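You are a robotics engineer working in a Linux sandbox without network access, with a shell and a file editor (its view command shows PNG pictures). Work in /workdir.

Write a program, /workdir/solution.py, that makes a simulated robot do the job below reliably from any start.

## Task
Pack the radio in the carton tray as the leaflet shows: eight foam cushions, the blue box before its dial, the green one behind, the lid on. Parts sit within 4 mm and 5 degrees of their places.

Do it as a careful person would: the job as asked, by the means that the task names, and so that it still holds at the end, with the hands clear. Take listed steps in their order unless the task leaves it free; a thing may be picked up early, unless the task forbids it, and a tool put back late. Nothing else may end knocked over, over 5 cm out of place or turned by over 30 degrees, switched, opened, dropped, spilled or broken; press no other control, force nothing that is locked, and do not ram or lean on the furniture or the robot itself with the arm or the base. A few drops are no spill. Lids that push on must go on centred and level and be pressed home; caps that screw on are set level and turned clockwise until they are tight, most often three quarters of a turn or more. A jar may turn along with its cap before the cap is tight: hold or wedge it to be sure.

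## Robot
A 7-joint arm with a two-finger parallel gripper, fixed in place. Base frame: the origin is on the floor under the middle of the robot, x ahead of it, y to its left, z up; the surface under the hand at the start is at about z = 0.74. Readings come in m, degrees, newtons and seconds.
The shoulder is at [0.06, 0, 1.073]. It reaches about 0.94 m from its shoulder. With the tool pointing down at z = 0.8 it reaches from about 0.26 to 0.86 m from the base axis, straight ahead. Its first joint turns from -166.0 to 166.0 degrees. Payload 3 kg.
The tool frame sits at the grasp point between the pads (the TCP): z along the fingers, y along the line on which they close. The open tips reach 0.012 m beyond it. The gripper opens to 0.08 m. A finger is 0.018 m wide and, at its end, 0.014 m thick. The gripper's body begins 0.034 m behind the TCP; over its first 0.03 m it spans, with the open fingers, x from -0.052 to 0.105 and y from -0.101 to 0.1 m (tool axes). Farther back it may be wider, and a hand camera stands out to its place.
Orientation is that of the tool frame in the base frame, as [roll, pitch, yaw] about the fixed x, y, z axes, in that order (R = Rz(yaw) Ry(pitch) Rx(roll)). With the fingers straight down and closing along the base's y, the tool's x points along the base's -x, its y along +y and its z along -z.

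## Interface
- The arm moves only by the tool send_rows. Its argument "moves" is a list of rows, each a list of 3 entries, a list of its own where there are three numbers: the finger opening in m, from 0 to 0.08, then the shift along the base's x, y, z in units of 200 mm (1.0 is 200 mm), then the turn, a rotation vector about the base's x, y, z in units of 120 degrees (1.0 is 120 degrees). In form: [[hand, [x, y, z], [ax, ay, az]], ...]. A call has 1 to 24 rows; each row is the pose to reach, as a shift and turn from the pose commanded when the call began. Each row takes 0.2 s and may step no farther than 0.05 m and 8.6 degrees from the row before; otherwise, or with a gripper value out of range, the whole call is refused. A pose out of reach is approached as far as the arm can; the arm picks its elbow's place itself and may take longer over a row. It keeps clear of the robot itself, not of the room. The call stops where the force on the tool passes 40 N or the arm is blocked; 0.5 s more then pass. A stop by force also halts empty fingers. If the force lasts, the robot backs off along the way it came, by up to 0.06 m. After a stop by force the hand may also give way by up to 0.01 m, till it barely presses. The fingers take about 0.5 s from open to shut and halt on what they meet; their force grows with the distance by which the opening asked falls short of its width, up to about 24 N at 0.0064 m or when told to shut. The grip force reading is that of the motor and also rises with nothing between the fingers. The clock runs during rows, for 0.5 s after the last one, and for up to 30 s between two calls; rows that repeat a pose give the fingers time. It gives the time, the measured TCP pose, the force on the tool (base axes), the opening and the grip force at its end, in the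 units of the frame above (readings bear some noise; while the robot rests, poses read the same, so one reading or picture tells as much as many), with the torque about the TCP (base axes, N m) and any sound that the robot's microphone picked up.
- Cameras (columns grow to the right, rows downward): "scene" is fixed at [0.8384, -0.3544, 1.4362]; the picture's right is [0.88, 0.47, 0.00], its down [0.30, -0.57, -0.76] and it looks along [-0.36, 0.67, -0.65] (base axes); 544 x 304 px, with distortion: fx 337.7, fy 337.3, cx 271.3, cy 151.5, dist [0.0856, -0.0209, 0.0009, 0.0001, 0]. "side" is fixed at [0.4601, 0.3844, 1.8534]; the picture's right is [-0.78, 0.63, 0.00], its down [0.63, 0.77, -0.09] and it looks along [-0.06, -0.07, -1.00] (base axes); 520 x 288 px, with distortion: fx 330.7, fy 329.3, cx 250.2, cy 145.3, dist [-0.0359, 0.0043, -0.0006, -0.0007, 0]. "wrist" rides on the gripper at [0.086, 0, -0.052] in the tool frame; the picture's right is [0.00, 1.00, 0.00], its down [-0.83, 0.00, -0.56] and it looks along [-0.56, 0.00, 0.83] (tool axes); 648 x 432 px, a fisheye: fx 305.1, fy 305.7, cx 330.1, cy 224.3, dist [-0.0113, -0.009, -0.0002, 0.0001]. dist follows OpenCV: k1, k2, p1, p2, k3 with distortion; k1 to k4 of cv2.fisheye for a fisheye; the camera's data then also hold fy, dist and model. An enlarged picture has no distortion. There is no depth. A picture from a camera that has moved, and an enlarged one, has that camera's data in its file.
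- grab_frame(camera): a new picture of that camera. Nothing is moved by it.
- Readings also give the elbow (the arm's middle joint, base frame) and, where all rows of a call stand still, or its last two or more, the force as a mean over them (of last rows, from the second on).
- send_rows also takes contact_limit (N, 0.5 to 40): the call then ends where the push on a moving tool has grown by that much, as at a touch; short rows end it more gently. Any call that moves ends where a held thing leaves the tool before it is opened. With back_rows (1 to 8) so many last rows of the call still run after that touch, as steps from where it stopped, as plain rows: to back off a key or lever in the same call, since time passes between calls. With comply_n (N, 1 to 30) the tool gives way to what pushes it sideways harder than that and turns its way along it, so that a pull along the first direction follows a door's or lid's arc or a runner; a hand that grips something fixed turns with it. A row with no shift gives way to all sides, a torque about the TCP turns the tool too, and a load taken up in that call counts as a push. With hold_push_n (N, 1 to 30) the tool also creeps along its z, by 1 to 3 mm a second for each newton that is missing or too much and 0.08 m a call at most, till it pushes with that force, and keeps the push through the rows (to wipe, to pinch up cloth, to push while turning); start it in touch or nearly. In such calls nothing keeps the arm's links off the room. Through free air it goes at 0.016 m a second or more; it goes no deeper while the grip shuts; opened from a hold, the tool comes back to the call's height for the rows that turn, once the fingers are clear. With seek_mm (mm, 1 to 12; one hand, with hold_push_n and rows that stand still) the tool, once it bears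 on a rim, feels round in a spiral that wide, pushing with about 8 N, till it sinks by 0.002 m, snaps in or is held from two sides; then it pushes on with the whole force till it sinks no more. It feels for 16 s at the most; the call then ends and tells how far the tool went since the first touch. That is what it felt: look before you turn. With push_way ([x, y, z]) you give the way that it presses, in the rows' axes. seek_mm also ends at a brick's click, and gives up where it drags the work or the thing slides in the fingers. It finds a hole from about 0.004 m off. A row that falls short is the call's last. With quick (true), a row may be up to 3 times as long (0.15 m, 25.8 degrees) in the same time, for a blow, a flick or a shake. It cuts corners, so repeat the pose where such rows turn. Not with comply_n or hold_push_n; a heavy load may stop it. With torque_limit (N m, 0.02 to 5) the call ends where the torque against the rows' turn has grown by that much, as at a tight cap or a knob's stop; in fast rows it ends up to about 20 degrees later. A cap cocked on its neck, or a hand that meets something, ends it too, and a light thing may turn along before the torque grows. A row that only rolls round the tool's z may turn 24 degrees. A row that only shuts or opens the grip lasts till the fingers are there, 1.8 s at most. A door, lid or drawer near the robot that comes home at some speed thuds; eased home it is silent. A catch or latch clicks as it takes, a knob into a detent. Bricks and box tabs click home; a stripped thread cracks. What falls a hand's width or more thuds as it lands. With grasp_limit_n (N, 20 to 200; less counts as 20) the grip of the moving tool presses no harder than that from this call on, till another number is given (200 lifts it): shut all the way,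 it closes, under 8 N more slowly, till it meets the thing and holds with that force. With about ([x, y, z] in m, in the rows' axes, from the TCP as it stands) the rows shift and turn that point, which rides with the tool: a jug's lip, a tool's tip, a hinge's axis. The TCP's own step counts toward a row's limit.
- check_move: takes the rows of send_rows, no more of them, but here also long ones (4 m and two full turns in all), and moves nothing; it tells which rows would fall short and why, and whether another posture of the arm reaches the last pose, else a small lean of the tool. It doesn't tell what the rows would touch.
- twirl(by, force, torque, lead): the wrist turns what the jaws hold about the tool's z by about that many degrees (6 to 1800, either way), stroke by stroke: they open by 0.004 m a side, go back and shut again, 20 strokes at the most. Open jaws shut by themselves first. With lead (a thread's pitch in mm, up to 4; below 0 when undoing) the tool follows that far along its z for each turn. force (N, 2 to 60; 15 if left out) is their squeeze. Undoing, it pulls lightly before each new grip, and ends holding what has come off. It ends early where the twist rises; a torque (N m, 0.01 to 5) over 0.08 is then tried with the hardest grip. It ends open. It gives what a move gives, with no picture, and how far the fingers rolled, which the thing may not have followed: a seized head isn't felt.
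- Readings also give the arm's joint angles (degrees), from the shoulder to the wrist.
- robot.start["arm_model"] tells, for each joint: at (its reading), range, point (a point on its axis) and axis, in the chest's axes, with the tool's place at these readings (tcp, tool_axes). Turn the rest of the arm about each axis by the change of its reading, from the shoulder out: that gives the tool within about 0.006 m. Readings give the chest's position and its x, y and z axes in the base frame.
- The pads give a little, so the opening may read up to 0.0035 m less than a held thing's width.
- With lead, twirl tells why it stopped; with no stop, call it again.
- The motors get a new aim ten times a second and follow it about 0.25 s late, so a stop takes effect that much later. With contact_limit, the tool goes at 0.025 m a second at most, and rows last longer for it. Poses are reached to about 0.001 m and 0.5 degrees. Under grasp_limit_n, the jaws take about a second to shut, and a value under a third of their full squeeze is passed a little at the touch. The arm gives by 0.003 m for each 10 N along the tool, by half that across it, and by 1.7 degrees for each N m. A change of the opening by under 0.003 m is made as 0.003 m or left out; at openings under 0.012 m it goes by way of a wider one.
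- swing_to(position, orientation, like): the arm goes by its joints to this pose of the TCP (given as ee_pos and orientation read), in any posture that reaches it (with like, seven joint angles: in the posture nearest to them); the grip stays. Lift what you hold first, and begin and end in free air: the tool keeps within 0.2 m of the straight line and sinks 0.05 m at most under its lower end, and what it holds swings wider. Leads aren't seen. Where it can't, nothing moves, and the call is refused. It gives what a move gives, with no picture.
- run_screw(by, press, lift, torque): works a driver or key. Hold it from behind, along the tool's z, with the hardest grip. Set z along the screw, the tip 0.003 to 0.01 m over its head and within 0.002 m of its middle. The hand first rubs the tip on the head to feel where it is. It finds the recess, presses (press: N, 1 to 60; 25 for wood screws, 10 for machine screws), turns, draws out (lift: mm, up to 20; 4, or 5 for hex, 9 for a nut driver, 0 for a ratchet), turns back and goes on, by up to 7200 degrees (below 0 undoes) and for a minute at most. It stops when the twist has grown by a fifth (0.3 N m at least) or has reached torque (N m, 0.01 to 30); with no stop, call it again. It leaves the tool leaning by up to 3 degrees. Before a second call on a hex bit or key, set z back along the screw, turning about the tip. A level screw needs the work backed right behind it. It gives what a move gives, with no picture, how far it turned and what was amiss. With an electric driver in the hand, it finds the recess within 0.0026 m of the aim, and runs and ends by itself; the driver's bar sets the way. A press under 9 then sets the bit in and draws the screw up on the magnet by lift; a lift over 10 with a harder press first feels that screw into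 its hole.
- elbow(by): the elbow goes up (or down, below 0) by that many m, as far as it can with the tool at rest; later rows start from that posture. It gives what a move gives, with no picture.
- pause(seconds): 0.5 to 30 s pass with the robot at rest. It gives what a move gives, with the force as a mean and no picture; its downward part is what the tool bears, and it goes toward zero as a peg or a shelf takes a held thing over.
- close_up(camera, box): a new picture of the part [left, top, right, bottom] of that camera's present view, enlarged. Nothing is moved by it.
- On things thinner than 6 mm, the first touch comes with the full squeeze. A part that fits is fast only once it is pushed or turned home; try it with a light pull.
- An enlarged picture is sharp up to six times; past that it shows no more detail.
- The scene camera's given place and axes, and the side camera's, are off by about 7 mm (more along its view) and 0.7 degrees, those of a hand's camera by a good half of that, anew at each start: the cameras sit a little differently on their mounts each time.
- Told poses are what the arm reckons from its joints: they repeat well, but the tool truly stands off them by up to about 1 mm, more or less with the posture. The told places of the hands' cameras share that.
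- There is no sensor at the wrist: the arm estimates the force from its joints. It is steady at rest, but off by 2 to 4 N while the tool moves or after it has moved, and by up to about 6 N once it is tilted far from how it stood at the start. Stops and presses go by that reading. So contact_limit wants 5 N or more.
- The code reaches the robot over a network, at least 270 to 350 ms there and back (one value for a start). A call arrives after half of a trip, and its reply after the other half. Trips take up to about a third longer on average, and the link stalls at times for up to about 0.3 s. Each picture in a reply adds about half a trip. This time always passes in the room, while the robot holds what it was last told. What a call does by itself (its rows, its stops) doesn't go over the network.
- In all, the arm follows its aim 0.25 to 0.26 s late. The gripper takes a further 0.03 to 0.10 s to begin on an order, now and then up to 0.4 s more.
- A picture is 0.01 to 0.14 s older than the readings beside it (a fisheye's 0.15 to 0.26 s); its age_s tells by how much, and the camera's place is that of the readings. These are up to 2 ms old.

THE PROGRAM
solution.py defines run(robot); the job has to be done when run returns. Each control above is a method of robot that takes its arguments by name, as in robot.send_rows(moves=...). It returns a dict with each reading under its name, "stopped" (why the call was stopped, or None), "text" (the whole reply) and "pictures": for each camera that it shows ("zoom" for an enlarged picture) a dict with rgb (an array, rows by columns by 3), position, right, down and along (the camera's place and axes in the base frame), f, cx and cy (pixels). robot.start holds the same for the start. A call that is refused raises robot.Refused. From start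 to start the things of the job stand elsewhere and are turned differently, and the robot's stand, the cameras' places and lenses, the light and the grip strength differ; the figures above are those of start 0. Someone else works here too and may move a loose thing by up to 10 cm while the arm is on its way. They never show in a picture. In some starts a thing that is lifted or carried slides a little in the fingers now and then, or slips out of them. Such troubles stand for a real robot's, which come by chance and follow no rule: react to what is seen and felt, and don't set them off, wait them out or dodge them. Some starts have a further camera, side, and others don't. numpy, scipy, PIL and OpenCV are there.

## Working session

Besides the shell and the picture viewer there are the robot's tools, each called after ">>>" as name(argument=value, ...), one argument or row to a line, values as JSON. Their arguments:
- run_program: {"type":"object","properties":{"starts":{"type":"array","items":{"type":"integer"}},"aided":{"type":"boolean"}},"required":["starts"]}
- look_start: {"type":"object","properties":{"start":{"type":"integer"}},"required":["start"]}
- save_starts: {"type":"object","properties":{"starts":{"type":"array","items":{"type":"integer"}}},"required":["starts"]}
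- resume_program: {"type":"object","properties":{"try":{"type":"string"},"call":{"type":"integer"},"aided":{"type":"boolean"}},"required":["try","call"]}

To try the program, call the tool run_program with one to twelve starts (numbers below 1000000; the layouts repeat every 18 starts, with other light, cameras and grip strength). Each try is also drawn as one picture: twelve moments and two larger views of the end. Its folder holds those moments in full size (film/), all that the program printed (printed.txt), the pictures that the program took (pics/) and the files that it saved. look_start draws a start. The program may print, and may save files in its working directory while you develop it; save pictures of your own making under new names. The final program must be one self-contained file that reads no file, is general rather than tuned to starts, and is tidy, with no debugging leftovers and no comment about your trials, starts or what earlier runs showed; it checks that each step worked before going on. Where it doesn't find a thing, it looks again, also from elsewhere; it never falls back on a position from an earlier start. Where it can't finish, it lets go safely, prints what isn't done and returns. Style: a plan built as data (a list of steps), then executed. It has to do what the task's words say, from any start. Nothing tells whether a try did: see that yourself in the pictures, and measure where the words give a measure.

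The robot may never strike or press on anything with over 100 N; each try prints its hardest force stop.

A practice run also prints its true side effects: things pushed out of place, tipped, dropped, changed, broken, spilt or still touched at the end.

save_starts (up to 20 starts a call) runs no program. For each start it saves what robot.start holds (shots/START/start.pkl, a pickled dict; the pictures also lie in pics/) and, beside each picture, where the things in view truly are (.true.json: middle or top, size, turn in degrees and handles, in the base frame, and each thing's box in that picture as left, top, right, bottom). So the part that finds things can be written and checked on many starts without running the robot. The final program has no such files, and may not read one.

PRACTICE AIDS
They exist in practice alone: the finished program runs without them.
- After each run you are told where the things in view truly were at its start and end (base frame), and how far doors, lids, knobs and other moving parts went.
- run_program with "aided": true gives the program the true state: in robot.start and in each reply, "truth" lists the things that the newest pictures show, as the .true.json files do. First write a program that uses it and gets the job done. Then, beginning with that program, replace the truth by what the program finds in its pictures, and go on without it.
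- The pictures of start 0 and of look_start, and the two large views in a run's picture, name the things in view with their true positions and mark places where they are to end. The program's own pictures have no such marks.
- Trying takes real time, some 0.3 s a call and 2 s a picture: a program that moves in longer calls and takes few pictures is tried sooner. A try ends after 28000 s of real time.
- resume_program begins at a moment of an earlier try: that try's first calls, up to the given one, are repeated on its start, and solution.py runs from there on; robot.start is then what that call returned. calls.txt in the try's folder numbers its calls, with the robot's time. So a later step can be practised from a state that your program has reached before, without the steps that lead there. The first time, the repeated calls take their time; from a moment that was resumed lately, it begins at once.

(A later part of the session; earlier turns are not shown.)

View /workdir/v/m_scene.png

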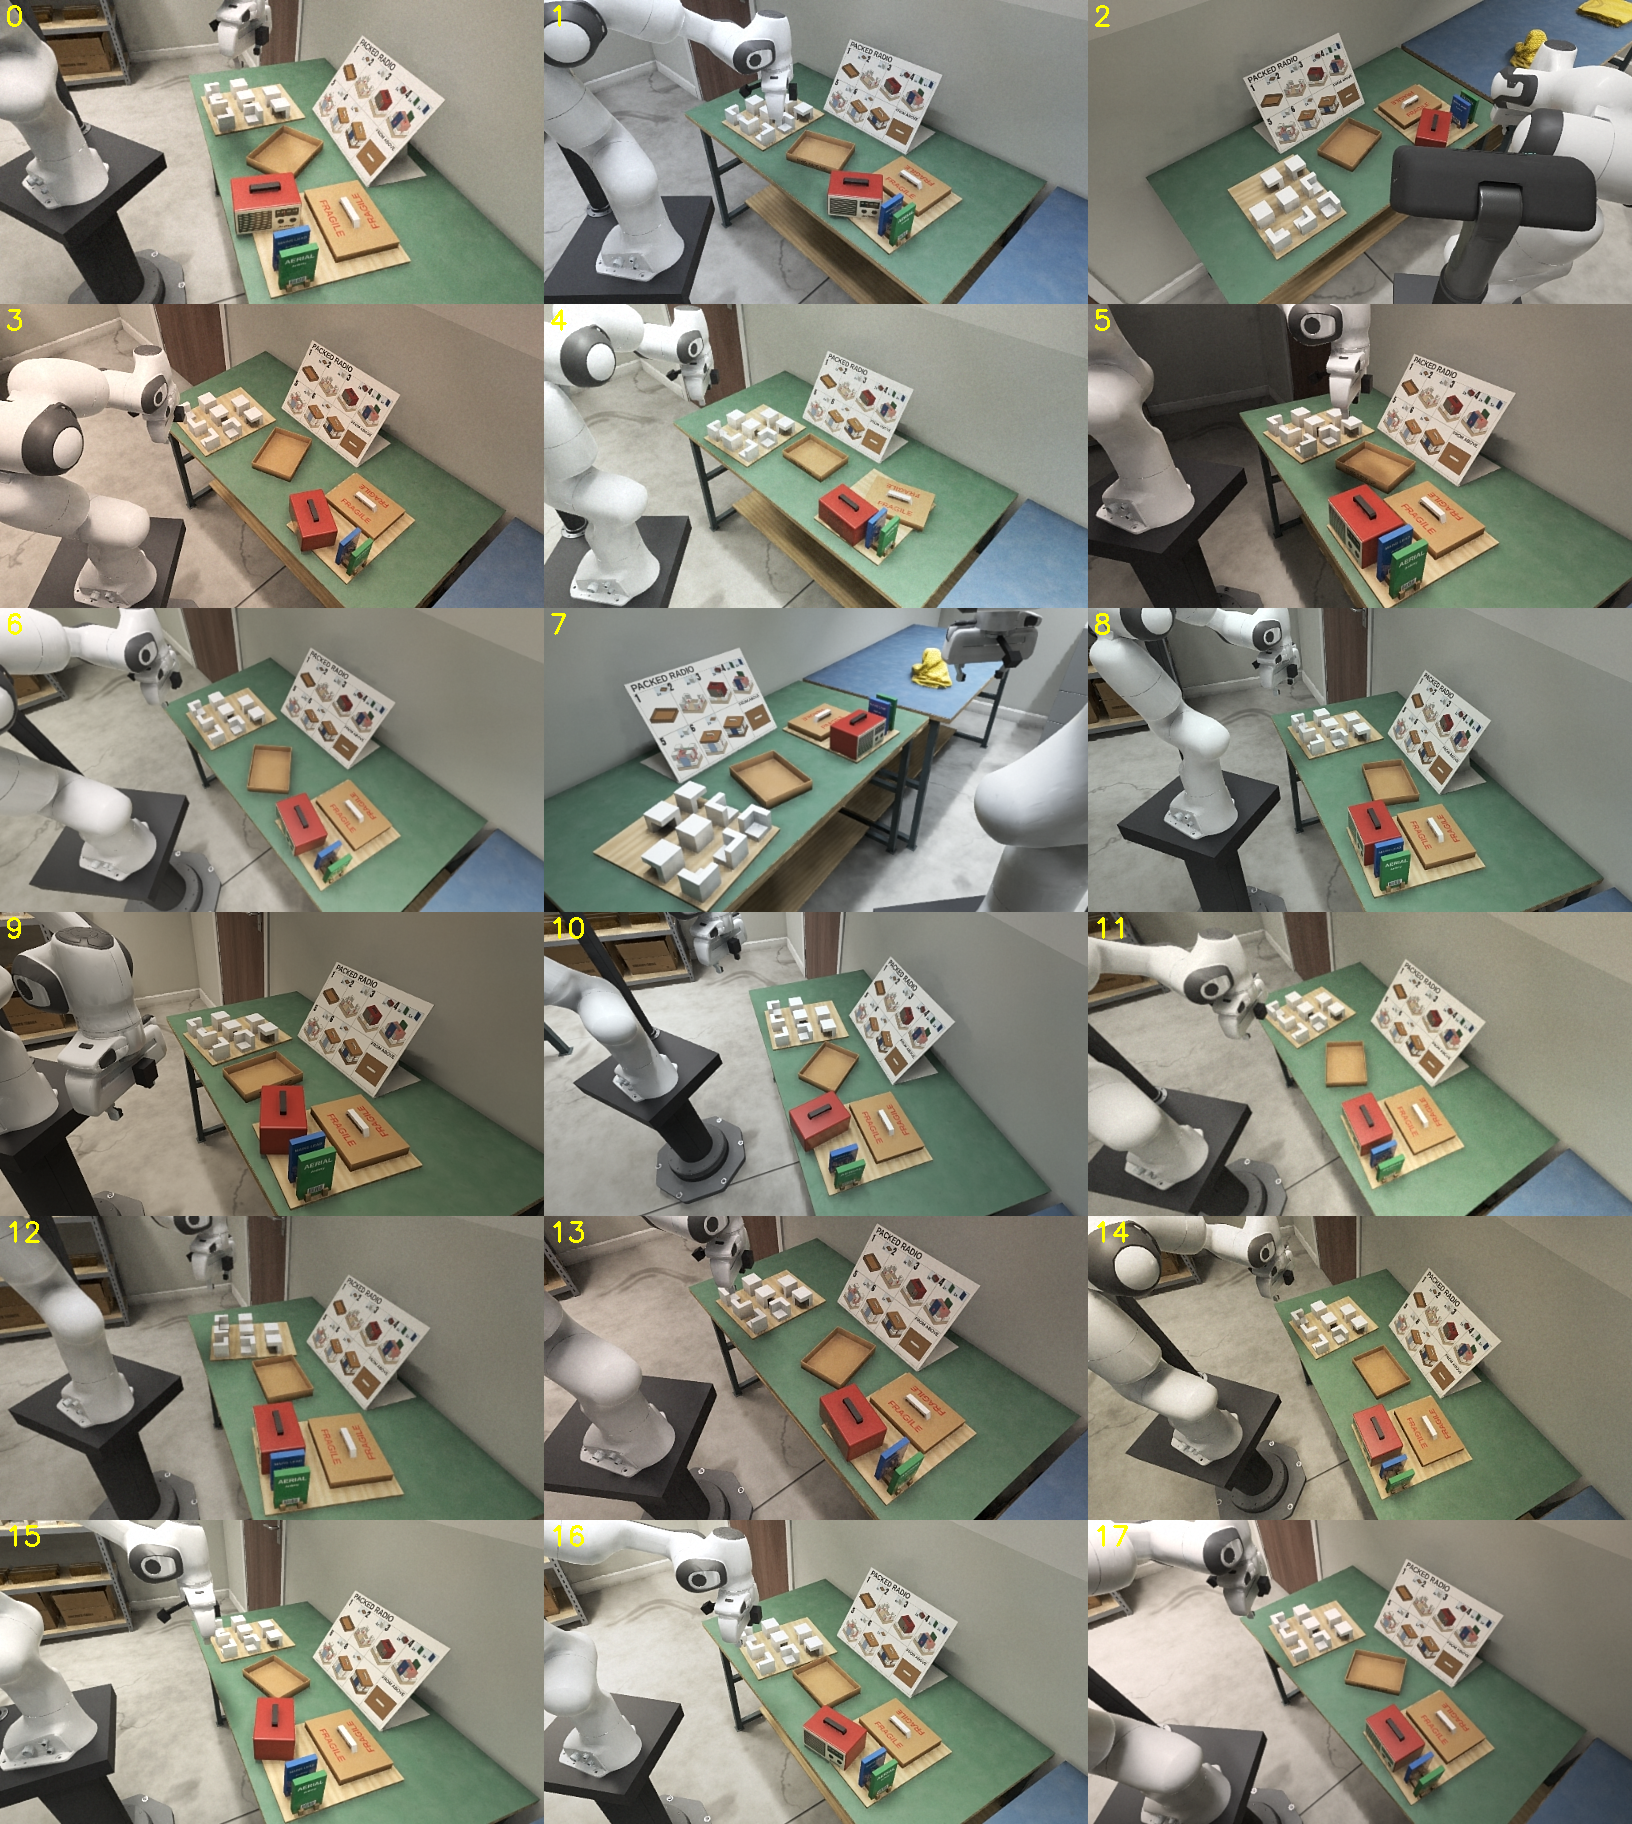

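>>> run_program(
  starts=[0],
  aided=true,
)

```text
start 0: the program ran to its end; ended at 7 s after 11 calls; force stops 0; side effects: none; picture: runs/002_start0/film.png
truly, at the start (base frame, m): shallow carton tray middle [0.51, 0.381, 0.757], turned 83.0 degrees; foam cushion cap middle [0.125, 0.545, 0.777], turned -43.0 degrees; foam cushion cap middle [0.192, 0.483, 0.777], turned 47.0 degrees; foam cushion cap middle [0.26, 0.421, 0.777], turned 137.0 degrees; foam cushion cap middle [0.328, 0.494, 0.777], turned -133.0 degrees; foam cushion cap middle [0.26, 0.556, 0.777], turned 179.0 degrees; foam cushion cap middle [0.193, 0.619, 0.777], turned -87.0 degrees; foam cushion cap middle [0.328, 0.63, 0.777], turned 5.0 degrees; foam cushion cap middle [0.396, 0.567, 0.777], turned 91.0 degrees; red table radio middle [0.565, 0.143, 0.802], turned 37.0 degrees; blue lead box middle [0.682, 0.042, 0.811], turned 44.0 degrees; green aerial box middle [0.712, 0.01, 0.811], turned 44.0 degrees; carton lid with a handle middle [0.757, 0.224, 0.773], turned -46.0 degrees; board for foam cushions middle [0.274, 0.571, 0.744], turned -43.0 degrees; leaflet for the packed radio middle [0.694, 0.586, 0.873], turned -46.0 degrees
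truly, at the end (base frame, m): shallow carton tray middle [0.51, 0.381, 0.757], turned 83.0 degrees; foam cushion cap middle [0.125, 0.545, 0.777], turned -43.0 degrees; foam cushion cap middle [0.192, 0.483, 0.777], turned 47.0 degrees; foam cushion cap middle [0.26, 0.421, 0.777], turned 137.0 degrees; foam cushion cap middle [0.328, 0.494, 0.777], turned -133.0 degrees; foam cushion cap middle [0.26, 0.556, 0.777], turned 179.0 degrees; foam cushion cap middle [0.193, 0.619, 0.777], turned -87.0 degrees; foam cushion cap middle [0.328, 0.63, 0.777], turned 5.0 degrees; foam cushion cap middle [0.396, 0.567, 0.777], turned 91.0 degrees; red table radio middle [0.565, 0.143, 0.802], turned 37.0 degrees; blue lead box middle [0.682, 0.042, 0.811], turned 44.0 degrees; green aerial box middle [0.712, 0.01, 0.811], turned 44.0 degrees; carton lid with a handle middle [0.757, 0.224, 0.773], turned -46.0 degrees; board for foam cushions middle [0.274, 0.571, 0.744], turned -43.0 degrees
, 0.3672, 1.0917], 'orientation': [-179.9, 0.0, -180.0], 'contact_force': [0.4, 1.2, 0.0], 'mean force': [0.46, 1.16, -0.03], 'torque': [-0.07, 0.14, -0.08], 'gripper_width': 0.08, 'gripper_force': 0.0, 'joint angles': [47.4, -9.6, 0.3, 126.5, 0.0, 63.3, 47.7], 'elbow': [0.0789, 0.0211, 1.3979], 'chest position': [0.0, -0.0002, 1.073], 'chest axes': [[1.0, 0.0, 0.0], [0.0, 1.0, 0.0], [0.0, 0.0, 1.0]], 'truth': [{'name': 'shallow carton tray', 'centre': [0.51, 0.381, 0.757], 'size': [0.204, 0.154, 0.034], 'yaw': 83.0, 'tilt': 0, 'foot_top_z': [0.74, 0.774]}, {'name': 'foam cushion cap', 'centre': [0.125, 0.545, 0.777], 'size': [0.056, 0.056, 0.056], 'yaw': -43.0, 'tilt': 0, 'foot_top_z': [0.749, 0.805]}, {'name': 'foam cushion cap', 'centre': [0.192, 0.483, 0.777], 'size': [0.056, 0.056, 0.056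], 'yaw': 47.0, 'tilt': 0, 'foot_top_z': [0.749, 0.805]}, {'name': 'foam cushion cap', 'centre': [0.26, 0.421, 0.777], 'size': [0.056, 0.056, 0.056], 'yaw': 137.0, 'tilt': 0, 'foot_top_z': [0.749, 0.805]}, {'name': 'foam cushion cap', 'centre': [0.328, 0.494, 0.777], 'size': [0.056, 0.056, 0.056], 'yaw': -133.0, 'tilt': 0, 'foot_top_z': [0.749, 0.805]}, {'name': 'foam cushion cap', 'centre': [0.26, 0.556, 0.777], 'size': [0.056, 0.056, 0.056], 'yaw': 179.0, 'tilt': 90, 'foot_top_z': [0.749, 0.805]}, {'name': 'foam cushion cap', 'centre': [0.193, 0.619, 0.777], 'size': [0.056, 0.056, 0.056], 'yaw': -87.0, 'tilt': 90, 'foot_top_z': [0.749, 0.805]}, {'name': 'foam cushion cap', 'centre': [0.328, 0.63, 0.777], 'size': [0.056, 0.056, 0.056], 'yaw': 5.0, 'tilt': 90, 'foot_top_z': [0.749, 0.805]}, {'name': 'foam cushion cap', 'centre': [0.396, 0.567, 0.777], 'size': [0.056, 0.056, 0.056], 'yaw': 91.0, 'tilt': 90, 'foot_top_z': [0.749, 0.805]}, {'name': 'red table radio', 'centre': [0.565, 0.143, 0.802], 'size': [0.16, 0.11, 0.106], 'yaw': 37.0, 'tilt': 0, 'foot_top_z': [0.749, 0.855]}, {'name': 'blue lead box', 'centre': [0.682, 0.042, 0.811], 'size': [0.076, 0.015, 0.12], 'yaw': 44.0, 'tilt': 0, 'foot_top_z': [0.751, 0.871]}, {'name': 'green aerial box', 'centre': [0.712, 0.01, 0.811], 'size': [0.076, 0.015, 0.12], 'yaw': 44.0, 'tilt': 0, 'foot_top_z': [0.751, 0.871]}, {'name': 'carton lid with a handle', 'centre': [0.757, 0.224, 0.773], 'size': [0.207, 0.157, 0.048], 'yaw': -46.0, 'tilt': 0, 'foot_top_z': [0.749, 0.797]}, {'name': 'board for foam cushions', 'centre': [0.274, 0.571, 0.744], 'size': [0.26, 0.33, 0.009], 'yaw': -43.0, 'tilt': 0, 'foot_top_z': [0.74, 0.749]}]}
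```

```bash
cd /workdir; ls runs runs/002_start0 runs/002_start0/*/; cut -c1-900 runs/002_start0/printed.txt; cat runs/002_start0/calls.txt
```

```text
runs:
002_start0

runs/002_start0:
calls.txt
film
film.png
pics
printed.txt
solution.py

runs/002_start0/film/:
00_0s.png
01_0s.png
02_0s.png
03_5s.png
04_5s.png
05_5s.png
06_5s.png
07_5s.png
08_5s.png
09_7s.png
10_7s.png
11_7s.png

runs/002_start0/pics/:
000_scene.json
000_scene.png
000_side.json
000_side.png
000_wrist.json
000_wrist.png
001_zoom.json
001_zoom.png
002_zoom.json
002_zoom.png
003_zoom.json
003_zoom.png
004_zoom.json
004_zoom.png
005_zoom.json
005_zoom.png
006_zoom.json
006_zoom.png
007_zoom.json
007_zoom.png
008_wrist.json
008_wrist.png
['Refused', '__class__', '__delattr__', '__dict__', '__dir__', '__doc__', '__eq__', '__firstlineno__', '__format__', '__ge__', '__getattr__', '__getattribute__', '__getstate__', '__gt__', '__hash__', '__init__', '__init_subclass__', '__le__', '__lt__', '__module__', '__ne__', '__new__', '__reduce__', '__reduce_ex__', '__repr__', '__setattr__', '__sizeof__', '__static_attributes__', '__str__', '__subclasshook__', '__weakref__', '_answer', '_n', 'start']
1.93 times; it has an f, cx and cy of its own
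{'position': array([ 0.8384, -0.3544,  1.4362]), 'right': array([0.8836, 0.4682, 0.    ]), 'down': array([ 0.3026, -0.5711, -0.7631]), 'along': array([-0.3573,  0.6743, -0.6463]), 'f': 652.9, 'cx': 70.8, 'cy': 232.7, 'age_s': 0.1, 'rgb': (307, 544, 3)}
0.89 times; it has an f, cx and cy of its own
{'position': array([0.3082, 0.3675, 1.1032]), 'right': array([-0.0012,  1.    , -0.0026]), 'down': array([0.8268, 0.0024, 0.5626]), 'along': array([ 0.5626, -0.0014, -0.8268]), 'f': 272.3, 'cx': 63.8, 'cy': 63.8, 'age_s': 0.186, 'rgb': (648, 648, 3)}
1.06 times; it has an f, cx and cy of its own
{'position': array([0.3082, 0.3675, 1.1032]), 'right': array([-0.0013,  1.    , -0.0026]), 'down': array([0.8268, 0.0024, 0.5626]), 'along': array([ 0.5626, -0.0014, -0.8268]), 'f': 324.7, 'cx': -48.5, 'cy': 696.2, 'age_s': 0.16, 'rgb': (648, 648, 3)}
taken
dict_keys(['stopped', 'text', 'taken', 'truth', 'pictures'])
t: 5.4
ee_pos: [0.3938, 0.3673, 1.0914]
orientation: [-179.9, 0.0, -180.0]
contact_force: [0.5, 1.3, -0.7]
torque: [-0.07, 0.12, -0.1]
gripper_width: 0.08
gripper_force: 0.0
joint angles: [47.4, -9.6, 0.3, 126.5, 0.0, 63.2, 47.7]
elbow: [0.0789, 0.0211, 1.3979]
joints allow a turn about the tool's z of: [70.0, -260.0]
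chest position: [0.0001, -0.0001, 1.073]
chest axes: [[1.0, 0.0, -0.0001], [0.0, 1.0, -0.0001], [0.0001, 0.0001, 1.0]]
dict_keys(['stopped', 'text', 't', 'ee_pos', 'orientation', 'contact_force', 'torque', 'gripper_width', 'gripper_force', 'joint angles', 'elbow', "joints allow a turn about the tool's z of", 'chest position', 'chest axes', 'truth', 'pictures']) dict_keys([])
would fall short: row 2 (row 2: the arm is stretched; short by 0.269 m and 0.0 degrees; no clear posture reaches the last pose from here)
{'stopped': None, 'text': 'would fall short: row 2 (row 2: the arm is stretched; short by 0.269 m and 0.0 degrees; no clear posture reaches the last pose from here)', 'would fall short': 'row 2 (row 2: the arm is stretched; short by 0.269 m and 0.0 degrees; no clear posture reaches the last pose from here)', 'truth': [{'name': 'shallow carton tray', 'centre': [0.51, 0.381, 0.757], 'size': [0.204, 0.154, 0.034], 'yaw': 83.0, 'tilt': 0, 'foot_top_z': [0.74, 0.774]}, {'name': 'foam cushion cap', 'centre': [0.125, 0.545, 0.777], 'size': [0.056, 0.056, 0.056], 'yaw': -43.0, 'tilt': 0, 'foot_top_z': [0.749, 0.805]}, {'name': 'foam cushion cap', 'centre': [0.192, 0.483, 0.777], 'size': [0.056, 0.056, 0.056], 'yaw': 47.0, 'tilt': 0, 'foot_top_z': [0.749, 0.805]}, {'name': 'foam cushion cap', 'centre': [0.26, 0.421, 0.777], 'size': [0.056, 0.056, 0.056], 'yaw': 137.0, 'tilt': 0, 'foot_top_z': [0.
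t: 7.2
ee_pos: [0.3936, 0.3672, 1.0917]
orientation: [-179.9, 0.0, -180.0]
contact_force: [0.4, 1.2, 0.0]
mean force: [0.46, 1.16, -0.03]
torque: [-0.07, 0.14, -0.08]
gripper_width: 0.08
gripper_force: 0.0
joint angles: [47.4, -9.6, 0.3, 126.5, 0.0, 63.3, 47.7]
elbow: [0.0789, 0.0211, 1.3979]
chest position: [0.0, -0.0002, 1.073]
chest axes: [[1.0, 0.0, 0.0], [0.0, 1.0, 0.0], [0.0, 0.0, 1.0]]
{'stopped': None, 'text': 't: 7.2\nee_pos: [0.3936, 0.3672, 1.0917]\norientation: [-179.9, 0.0, -180.0]\ncontact_force: [0.4, 1.2, 0.0]\nmean force: [0.46, 1.16, -0.03]\ntorque: [-0.07, 0.14, -0.08]\ngripper_width: 0.08\ngripper_force: 0.0\njoint angles: [47.4, -9.6, 0.3, 126.5, 0.0, 63.3, 47.7]\nelbow: [0.0789, 0.0211, 1.3979]\nchest position: [0.0, -0.0002, 1.073]\nchest axes: [[1.0, 0.0, 0.0], [0.0, 1.0, 0.0], [0.0, 0.0, 1.0]]', 't': 7.2, 'ee_pos': [0.3936, 0.3672, 1.0917], 'orientation': [-179.9, 0.0, -180.0], 'contact_force': [0.4, 1.2, 0.0], 'mean force': [0.46, 1.16, -0.03], 'torque': [-0.07, 0.14, -0.08], 'gripper_width': 0.08, 'gripper_force': 0.0, 'joint angles': [47.4, -9.6, 0.3, 126.5, 0.0, 63.3, 47.7], 'elbow': [0.0789, 0.0211, 1.3979], 'chest position': [0.0, -0.0002, 1.073], 'chest axes': [[1.0, 0.0, 0.0], [0.0, 1.0, 0.0], [0.0, 0.0, 1.0]], 'truth': [{'name': 'shallow cart
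1 0.3 s close_up
2 0.8 s close_up
3 1.3 s close_up
4 1.8 s close_up
5 2.3 s close_up
6 2.9 s close_up
7 3.4 s close_up
8 4.0 s grab_frame
9 5.4 s send_rows
10 5.8 s check_move
11 7.2 s pause
```

View /workdir/runs/002_start0/film.png

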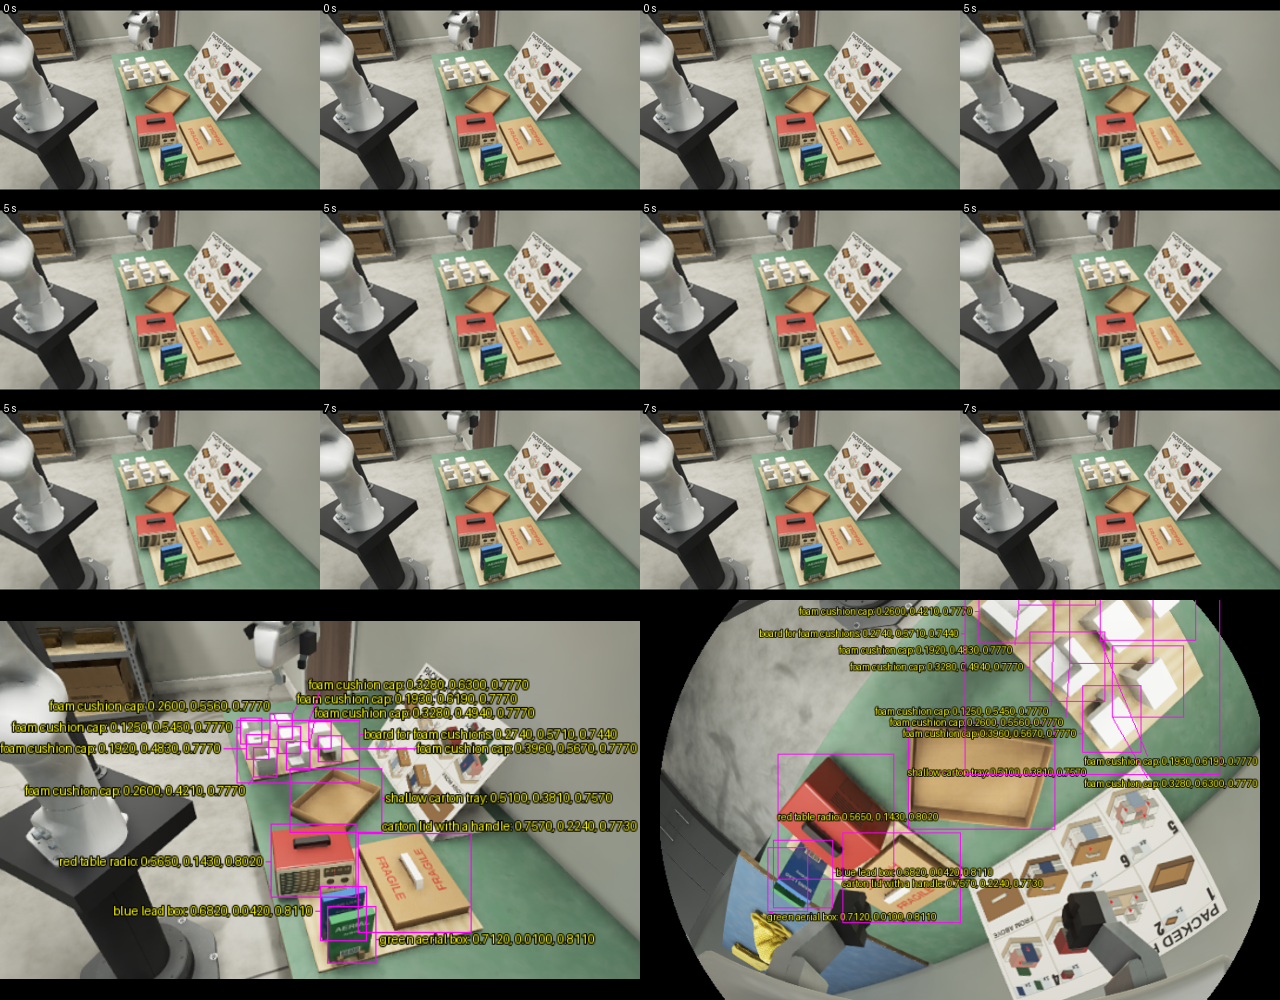

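```bash
cd /workdir; mkdir -p dev; cat > dev/mini.py <<'E'
import numpy as np, cv2, pickle
from scipy.spatial.transform import Rotation as Rot
CAMP=np.array([0.086,0,-0.052])
def down(yaw):
    return Rot.from_euler('z',yaw,degrees=True)*Rot.from_euler('xyz',[180,0,180],degrees=True)
class Arm:
    def __init__(s,robot):
        s.r=robot; s.take(robot.start); s.w=0.08
    def take(s,r):
        s.last=r; s.p=np.array(r['ee_pos']); s.R=Rot.from_euler('xyz',r['orientation'],degrees=True)
    def go(s,p,R=None,w=None,step=0.04,**kw):
        if w is not None: s.w=w
        R=s.R if R is None else R
        while True:
            d=np.array(p)-s.p; rv=(R*s.R.inv()).as_rotvec(degrees=True)
            n=int(max(np.ceil(np.linalg.norm(d)/step),np.ceil(np.linalg.norm(rv)/8),1))
            rows=[[s.w,(d*i/n/0.2).tolist(),(rv*i/n/120).tolist()] for i in range(1,min(n,23)+1)]
            rows.append(rows[-1])
            r=s.r.send_rows(moves=rows,**kw); s.take(r)
            if r['stopped']: print('STOP',r['stopped'])
            if n<=23 or r['stopped']: return r
    def look(s,target,dist,yaw,tilt=0):
        R=down(yaw)*Rot.from_euler('y',tilt,degrees=True)
        a=R.apply([-0.5625,0,0.8268])
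        s.go(np.array(target)-a*dist-R.apply(CAMP),R)
        print('look',target,s.p,s.last['orientation'],s.last['joint angles'])
E
cat dev/mini.py > solution.py; cat >> solution.py <<'E'
def run(robot):
    a=Arm(robot)
    a.look([0.694,0.586,0.873],0.33,44,-15)
    robot.grab_frame(camera='wrist')
    robot.close_up(camera='wrist',box=[130,80,530,360])
    for b in ([150,120,270,240],[240,120,360,240],[330,120,450,240],[420,120,540,240],[150,220,270,340],[240,220,360,340],[330,220,450,340],[420,220,540,340]):
        robot.close_up(camera='wrist',box=b)
E
```

```text
(no output)
```

>>> run_program(
  starts=[0],
  aided=true,
)

```text
start 0: the program ran to its end; ended at 8 s after 11 calls; force stops 0; side effects: none; picture: runs/003_start0/film.png
truly, at the start (base frame, m): shallow carton tray middle [0.51, 0.381, 0.757], turned 83.0 degrees; foam cushion cap middle [0.125, 0.545, 0.777], turned -43.0 degrees; foam cushion cap middle [0.192, 0.483, 0.777], turned 47.0 degrees; foam cushion cap middle [0.26, 0.421, 0.777], turned 137.0 degrees; foam cushion cap middle [0.328, 0.494, 0.777], turned -133.0 degrees; foam cushion cap middle [0.26, 0.556, 0.777], turned 179.0 degrees; foam cushion cap middle [0.193, 0.619, 0.777], turned -87.0 degrees; foam cushion cap middle [0.328, 0.63, 0.777], turned 5.0 degrees; foam cushion cap middle [0.396, 0.567, 0.777], turned 91.0 degrees; red table radio middle [0.565, 0.143, 0.802], turned 37.0 degrees; blue lead box middle [0.682, 0.042, 0.811], turned 44.0 degrees; green aerial box middle [0.712, 0.01, 0.811], turned 44.0 degrees; carton lid with a handle middle [0.757, 0.224, 0.773], turned -46.0 degrees; board for foam cushions middle [0.274, 0.571, 0.744], turned -43.0 degrees; leaflet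 for the packed radio middle [0.694, 0.586, 0.873], turned -46.0 degrees
truly, at the end (base frame, m): shallow carton tray middle [0.51, 0.381, 0.757], turned 83.0 degrees; foam cushion cap middle [0.125, 0.545, 0.777], turned -43.0 degrees; foam cushion cap middle [0.192, 0.483, 0.777], turned 47.0 degrees; foam cushion cap middle [0.26, 0.421, 0.777], turned 137.0 degrees; foam cushion cap middle [0.328, 0.494, 0.777], turned -133.0 degrees; foam cushion cap middle [0.26, 0.556, 0.777], turned 179.0 degrees; foam cushion cap middle [0.193, 0.619, 0.777], turned -87.0 degrees; foam cushion cap middle [0.328, 0.63, 0.777], turned 5.0 degrees; foam cushion cap middle [0.396, 0.567, 0.777], turned 91.0 degrees; red table radio middle [0.565, 0.143, 0.802], turned 37.0 degrees; blue lead box middle [0.682, 0.042, 0.811], turned 44.0 degrees; green aerial box middle [0.712, 0.01, 0.811], turned 44.0 degrees; carton lid with a handle middle [0.757, 0.224, 0.773], turned -46.0 degrees; leaflet for the packed radio middle [0.694, 0.586, 0.873], turned -46.0 degrees
look [0.694, 0.586, 0.873] [0.5833 0.4792 1.0605] [179.9, 14.7, -136.1] [41.2, 21.3, 1.4, 95.4, 0.0, 48.5, -1.6]
```

```bash
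cd /workdir; ls runs/003_start0/pics; python3 -c "
import cv2,glob,numpy as np
fs=sorted(glob.glob('runs/003_start0/pics/*zoom.png'))
ims=[cv2.rotate(cv2.resize(cv2.imread(f),(600,600)),cv2.ROTATE_180) for f in fs]
cv2.imwrite('v/a.png',np.vstack([np.hstack(ims[3*i:3*i+3]) for i in range(3)]))
"
```

```text
000_scene.json
000_scene.png
000_side.json
000_side.png
000_wrist.json
000_wrist.png
002_wrist.json
002_wrist.png
003_zoom.json
003_zoom.png
004_zoom.json
004_zoom.png
005_zoom.json
005_zoom.png
006_zoom.json
006_zoom.png
007_zoom.json
007_zoom.png
009_zoom.json
009_zoom.png
010_zoom.json
010_zoom.png
011_zoom.json
011_zoom.png
012_zoom.json
012_zoom.png
```

View /workdir/v/a.png

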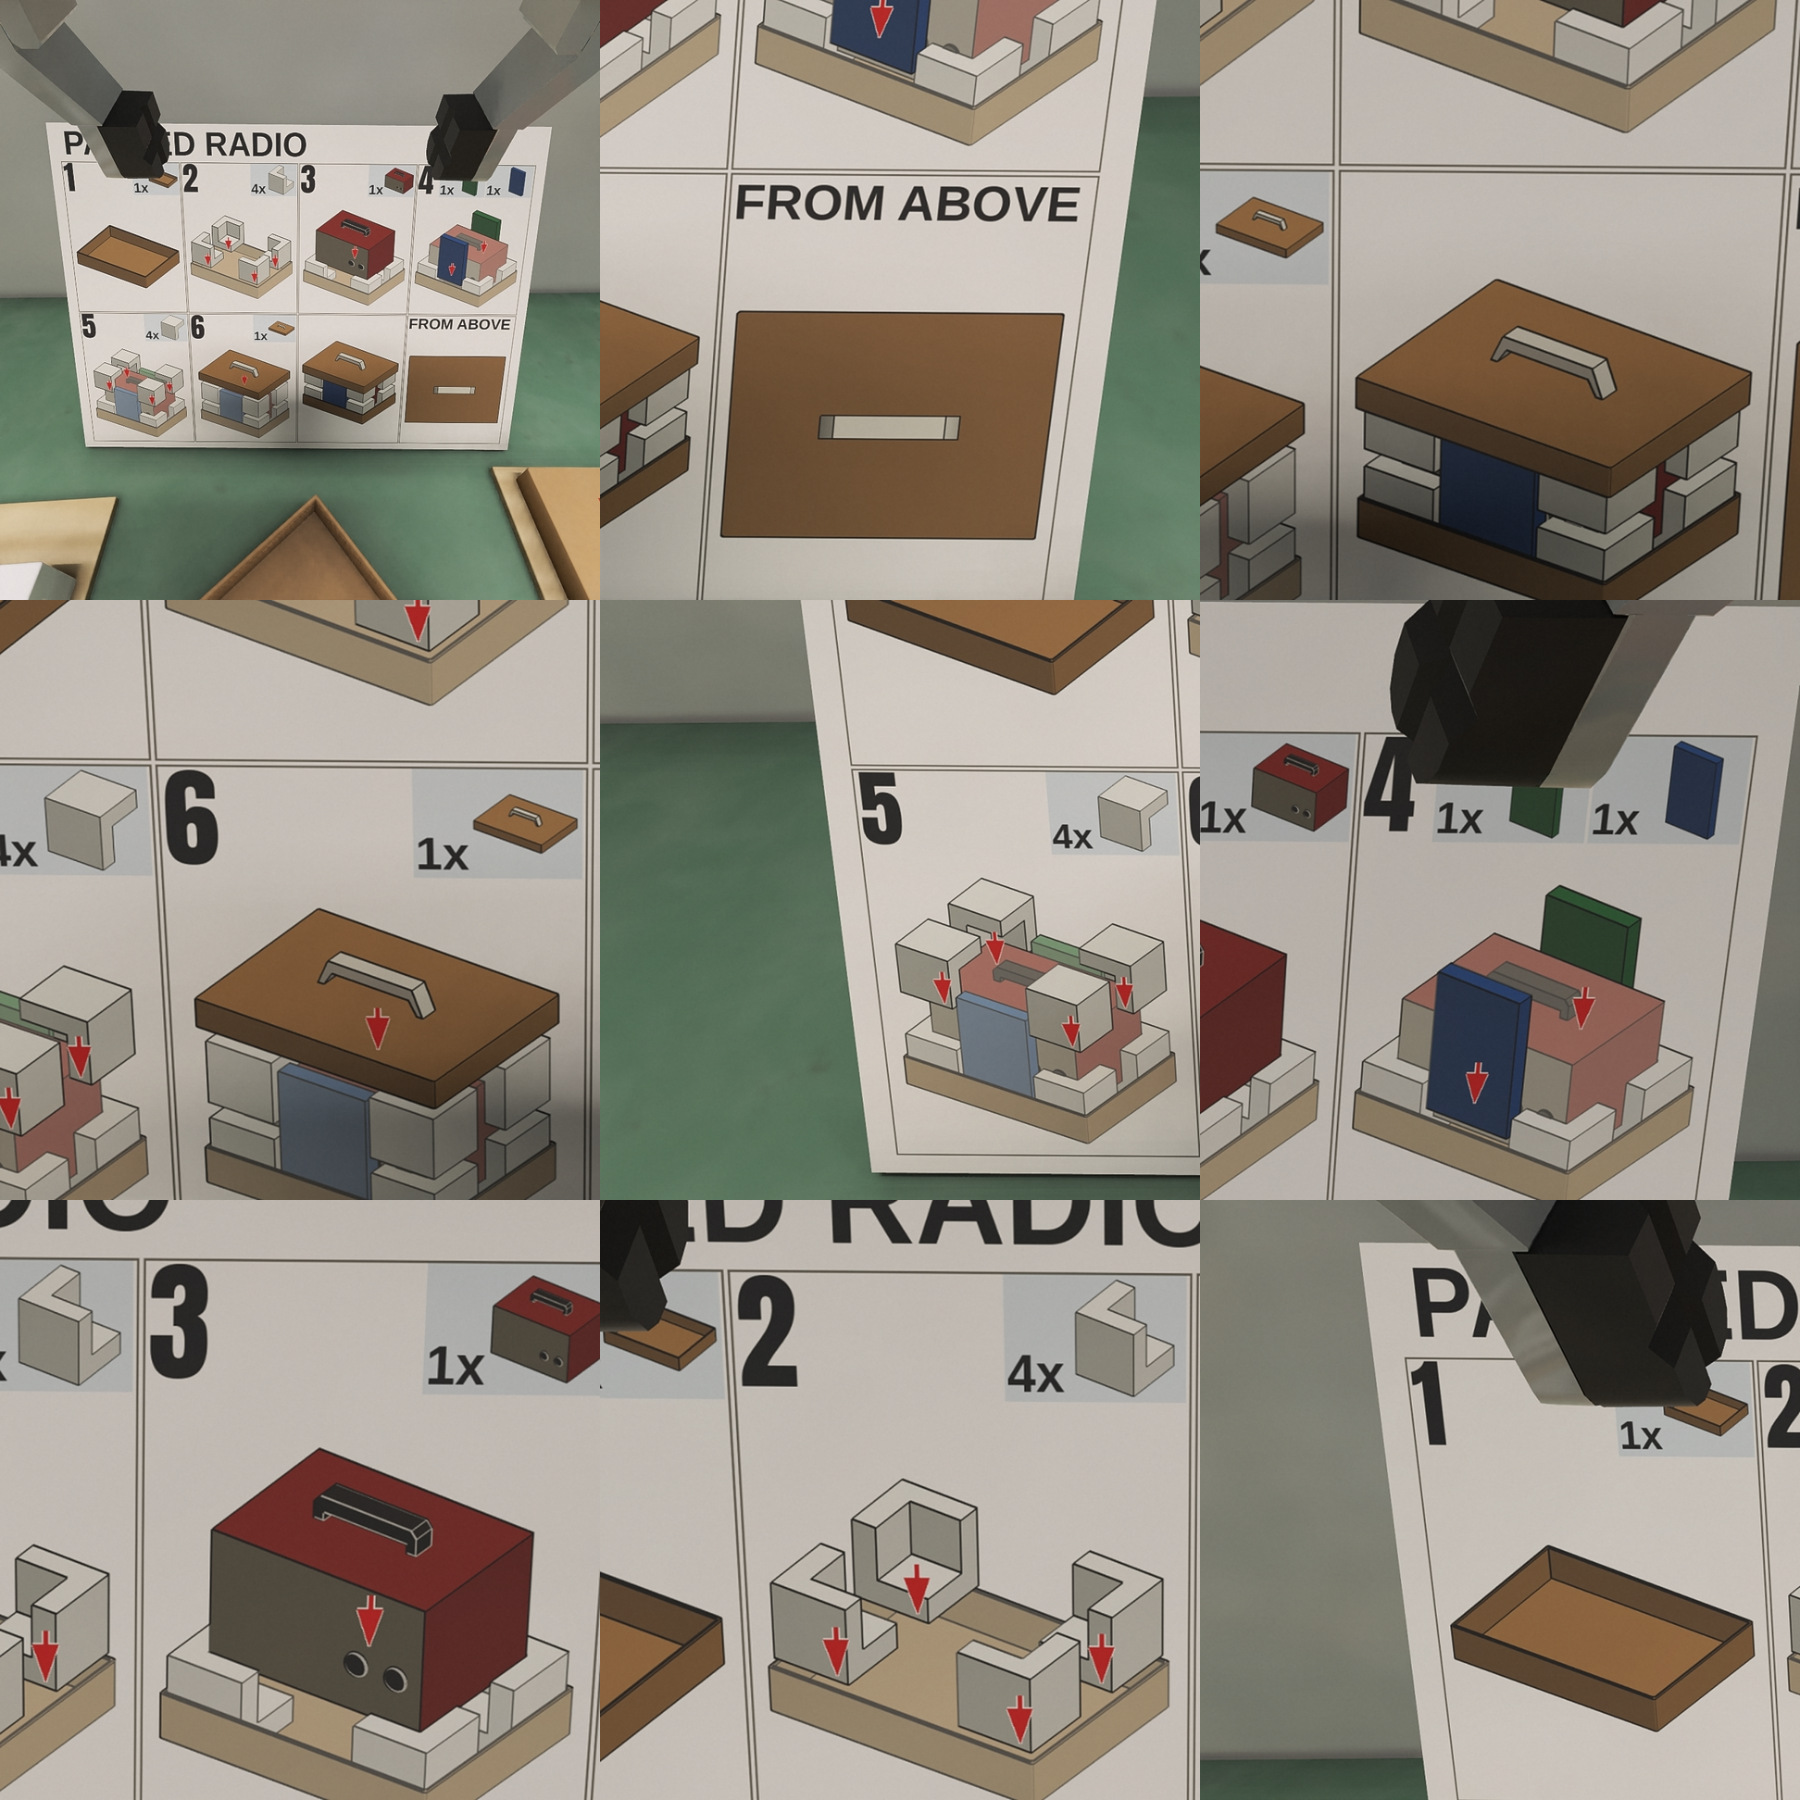

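```bash
cd /workdir; cat >> dev/mini.py <<'E'
    def zoom(s,target,half):
        c=s.p+s.R.apply(CAMP); 
        right=s.R.apply([0,1,0]); dn=s.R.apply([-0.8268,0,-0.5625]); al=s.R.apply([-0.5625,0,0.8268])
        d=np.array(target)-c; x,y,z=d@right,d@dn,d@al
        r=np.hypot(x,y)+1e-9; th=np.arctan2(r,z)
        u=330.1+305.1*th*x/r; v=224.3+305.1*th*y/r; h=305*half/np.linalg.norm(d)
        box=[max(0,int(u-h)),max(0,int(v-h)),min(648,int(u+h)),min(432,int(v+h))]
        r=s.r.close_up(camera='wrist',box=box)
        return dict(r['pictures']['zoom'],tcp=s.p.copy(),R=s.R.as_matrix(),truth=r.get('truth'))
E
cat dev/mini.py > solution.py; cat >> solution.py <<'E'
def run(robot):
    a=Arm(robot)
    out={}
    def shot(name,t,dist,yaw,half,tilt=0):
        R=down(yaw)*Rot.from_euler('y',tilt,degrees=True)
        al=R.apply([-0.5625,0,0.8268])
        p=np.array(t)-al*dist-R.apply(CAMP)
        hi=max(p[2],1.0)
        a.go([a.p[0],a.p[1],max(a.p[2],hi)])
        a.go([p[0],p[1],hi],R)
        a.go(p,R)
        print(name,a.p,a.last['orientation'],a.last['joint angles'])
        out[f'{name}_{yaw}']=a.zoom(t,half)
    for yaw in (120,60,0,-60):
        shot('capup',[0.328,0.494,0.777],0.2,yaw,0.06)
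        shot('capdn',[0.396,0.567,0.777],0.2,yaw,0.06)
    for yaw in (-120,-60,0,60,120,175):
        shot('tray',[0.51,0.381,0.757],0.32,yaw,0.14)
    for yaw in (130,70,10,-50,-110):
        shot('radio',[0.565,0.143,0.81],0.3,yaw,0.11)
    for yaw in (-60,0,60):
        shot('lid',[0.757,0.224,0.773],0.32,yaw,0.14)
    for yaw in (130,70,10,-50):
        shot('box',[0.697,0.026,0.811],0.28,yaw,0.09)
    pickle.dump(out,open('model_shots.pkl','wb'))
E
```

```text
(no output)
```

>>> run_program(
  starts=[0],
  aided=true,
)

```text
start 0: the program ran to its end; ended at 155 s after 104 calls; force stops 0; side effects: none; picture: runs/004_start0/film.png
truly, at the start (base frame, m): shallow carton tray middle [0.51, 0.381, 0.757], turned 83.0 degrees; foam cushion cap middle [0.125, 0.545, 0.777], turned -43.0 degrees; foam cushion cap middle [0.192, 0.483, 0.777], turned 47.0 degrees; foam cushion cap middle [0.26, 0.421, 0.777], turned 137.0 degrees; foam cushion cap middle [0.328, 0.494, 0.777], turned -133.0 degrees; foam cushion cap middle [0.26, 0.556, 0.777], turned 179.0 degrees; foam cushion cap middle [0.193, 0.619, 0.777], turned -87.0 degrees; foam cushion cap middle [0.328, 0.63, 0.777], turned 5.0 degrees; foam cushion cap middle [0.396, 0.567, 0.777], turned 91.0 degrees; red table radio middle [0.565, 0.143, 0.802], turned 37.0 degrees; blue lead box middle [0.682, 0.042, 0.811], turned 44.0 degrees; green aerial box middle [0.712, 0.01, 0.811], turned 44.0 degrees; carton lid with a handle middle [0.757, 0.224, 0.773], turned -46.0 degrees; board for foam cushions middle [0.274, 0.571, 0.744], turned -43.0 degrees; leaflet for the packed radio middle [0.694, 0.586, 0.873], turned -46.0 degrees
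truly, at the end (base frame, m): shallow carton tray middle [0.51, 0.381, 0.757], turned 83.0 degrees; foam cushion cap middle [0.125, 0.545, 0.777], turned -43.0 degrees; foam cushion cap middle [0.192, 0.483, 0.777], turned 47.0 degrees; foam cushion cap middle [0.26, 0.421, 0.777], turned 137.0 degrees; foam cushion cap middle [0.328, 0.494, 0.777], turned -133.0 degrees; foam cushion cap middle [0.26, 0.556, 0.777], turned 179.0 degrees; foam cushion cap middle [0.193, 0.619, 0.777], turned -87.0 degrees; foam cushion cap middle [0.328, 0.63, 0.777], turned 5.0 degrees; foam cushion cap middle [0.396, 0.567, 0.777], turned 91.0 degrees; red table radio middle [0.565, 0.143, 0.802], turned 37.0 degrees; blue lead box middle [0.682, 0.042, 0.811], turned 44.0 degrees; green aerial box middle [0.712, 0.01, 0.811], turned 44.0 degrees; carton lid with a handle middle [0.757, 0.224, 0.773], turned -46.0 degrees; board for the radio middle [0.71, 0.165, 0.755], turned -46.0 degrees
capup [0.341  0.4711 0.891 ] [-179.8, 0.1, -60.1] [55.2, 15.5, 4.0, 127.8, -1.7, 36.6, -59.6]
capdn [0.409  0.5435 0.8902] [-180.0, 0.0, -60.0] [54.2, 29.4, 3.4, 105.3, -2.3, 45.4, -61.3]
capup [0.3141 0.4713 0.8905] [-179.8, 0.0, -119.8] [61.9, 13.8, -0.2, 130.3, -0.2, 36.0, 1.7]
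capdn [0.3826 0.5438 0.8902] [180.0, 0.1, -119.7] [58.2, 27.2, 1.2, 108.8, -0.8, 43.8, -0.4]
capup [0.301  0.4928 0.8903] [-179.9, -0.1, 179.9] [65.5, 15.6, -1.6, 127.5, 0.8, 37.0, 63.5]
capdn [0.3701 0.5668 0.8901] [180.0, 0.2, -179.6] [64.7, 29.3, -3.6, 105.5, 2.2, 45.1, 59.5]
capup [0.3144 0.517  0.89  ] [179.8, 0.0, 119.9] [91.0, 21.8, -27.5, 121.4, 15.3, 39.9, 113.4]
capdn [0.3829 0.5896 0.8909] [180.0, 0.1, 120.0] [84.6, 36.7, -26.9, 97.7, 20.4, 50.6, 109.1]
tray [0.5234 0.4868 0.9983] [-179.9, -0.2, 71.5] [99.6, 87.8, -104.6, 88.9, 88.2, 104.6, 118.7]
tray [0.4632 0.4623 0.9703] [180.0, 0.1, 120.0] [113.9, 80.5, -96.8, 105.0, 79.0, 94.0, 68.0]
tray [0.4163 0.3809 0.9691] [-180.0, -0.1, -179.8] [126.3, 76.1, -98.4, 124.4, 73.8, 89.0, 0.9]
tray [0.4624 0.2994 0.9694] [-179.8, -0.1, -120.3] [120.7, 67.2, -97.1, 128.8, 67.7, 81.0, -67.5]
tray [0.5568 0.2996 0.9697] [-180.0, 0.1, -59.7] [102.4, 57.0, -86.4, 113.9, 60.4, 74.4, -126.6]
tray [0.6032 0.3725 0.9696] [-179.8, -0.2, -4.9] [90.0, 54.0, -73.9, 96.2, 54.4, 73.1, -170.7]
radio [0.6182 0.0803 1.0067] [-179.7, 0.3, -49.6] [83.6, 51.2, -90.3, 115.9, 54.5, 74.5, -157.7]
radio [0.5362 0.0649 1.0056] [179.5, -0.2, -109.9] [96.4, 62.2, -102.4, 131.0, 60.8, 81.1, -105.2]
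radio [0.484  0.1293 1.0062] [-179.9, 0.1, -170.0] [108.5, 74.8, -107.3, 137.2, 67.1, 90.0, -41.0]
radio [0.5114 0.2063 1.0057] [180.0, 0.1, 130.3] [105.7, 82.0, -105.8, 127.1, 73.9, 97.4, 26.1]
radio [0.5929 0.2205 1.0055] [179.7, -0.2, 70.1] [91.7, 83.4, -103.6, 111.3, 79.0, 99.9, 88.5]
lid [0.7098 0.3059 0.9854] [179.9, 0.1, 119.8] [71.6, 79.6, -94.2, 76.0, 80.9, 96.4, 55.0]
lid [0.6629 0.2236 0.9854] [-179.9, -0.3, -179.8] [80.5, 78.0, -95.8, 97.0, 77.2, 94.3, -17.9]
lid [0.7103 0.1425 0.9861] [-180.0, -0.2, -119.8] [69.0, 74.2, -91.8, 91.5, 73.9, 91.4, -83.1]
box [ 0.7429 -0.0292  0.9903] [179.8, -0.1, -50.0] [50.8, 68.3, -85.9, 86.8, 67.9, 87.4, -164.7]
box [ 0.6721 -0.041   0.9902] [179.9, 0.0, -110.1] [61.7, 72.4, -94.2, 104.3, 71.9, 89.7, -113.1]
box [0.6265 0.0133 0.9908] [179.9, -0.3, -170.3] [73.2, 78.0, -99.6, 114.0, 74.9, 94.0, -52.0]
box [0.6507 0.0806 0.9906] [-180.0, 0.0, 130.0] [74.7, 82.3, -100.7, 107.8, 79.3, 97.7, 15.5]
```

```bash
cd /workdir; ls runs/004_start0; cat > dev/mont.py <<'E'
import cv2,numpy as np
def mont(ims,cols,size=600,labels=None):
    out=[]
    for i,im in enumerate(ims):
        s=size/max(im.shape[:2]); im=cv2.resize(im,None,fx=s,fy=s,interpolation=cv2.INTER_AREA if s<1 else cv2.INTER_CUBIC)
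        out.append(im)
    H=max(i.shape[0] for i in out); W=max(i.shape[1] for i in out)
    o=[]
    for i,im in enumerate(out):
        c=np.zeros((H,W,3),np.uint8); c[:im.shape[0],:im.shape[1]]=im
        if labels: cv2.putText(c,str(labels[i]),(4,18),0,0.6,(0,255,255),2)
        o.append(c)
    while len(o)%cols: o.append(np.zeros((H,W,3),np.uint8))
    return np.vstack([np.hstack(o[i:i+cols]) for i in range(0,len(o),cols)])
E
python3 -c "
import pickle,sys; sys.path.insert(0,'dev')
from mont import *
d=pickle.load(open('runs/004_start0/model_shots.pkl','rb')) if __import__('os').path.exists('runs/004_start0/model_shots.pkl') else pickle.load(open('model_shots.pkl','rb'))
for n,g in [('cap',['cap']),('tray',['tray','lid']),('radio',['radio','box'])]:
    ks=[k for k in d if any(k.startswith(x) for x in g)]
    cv2.imwrite(f'v/{n}.png',mont([d[k]['rgb'][...,::-1] for k in ks],3,600,ks))
"
```

```text
calls.txt
film
film.png
model_shots.pkl
pics
printed.txt
solution.py
```

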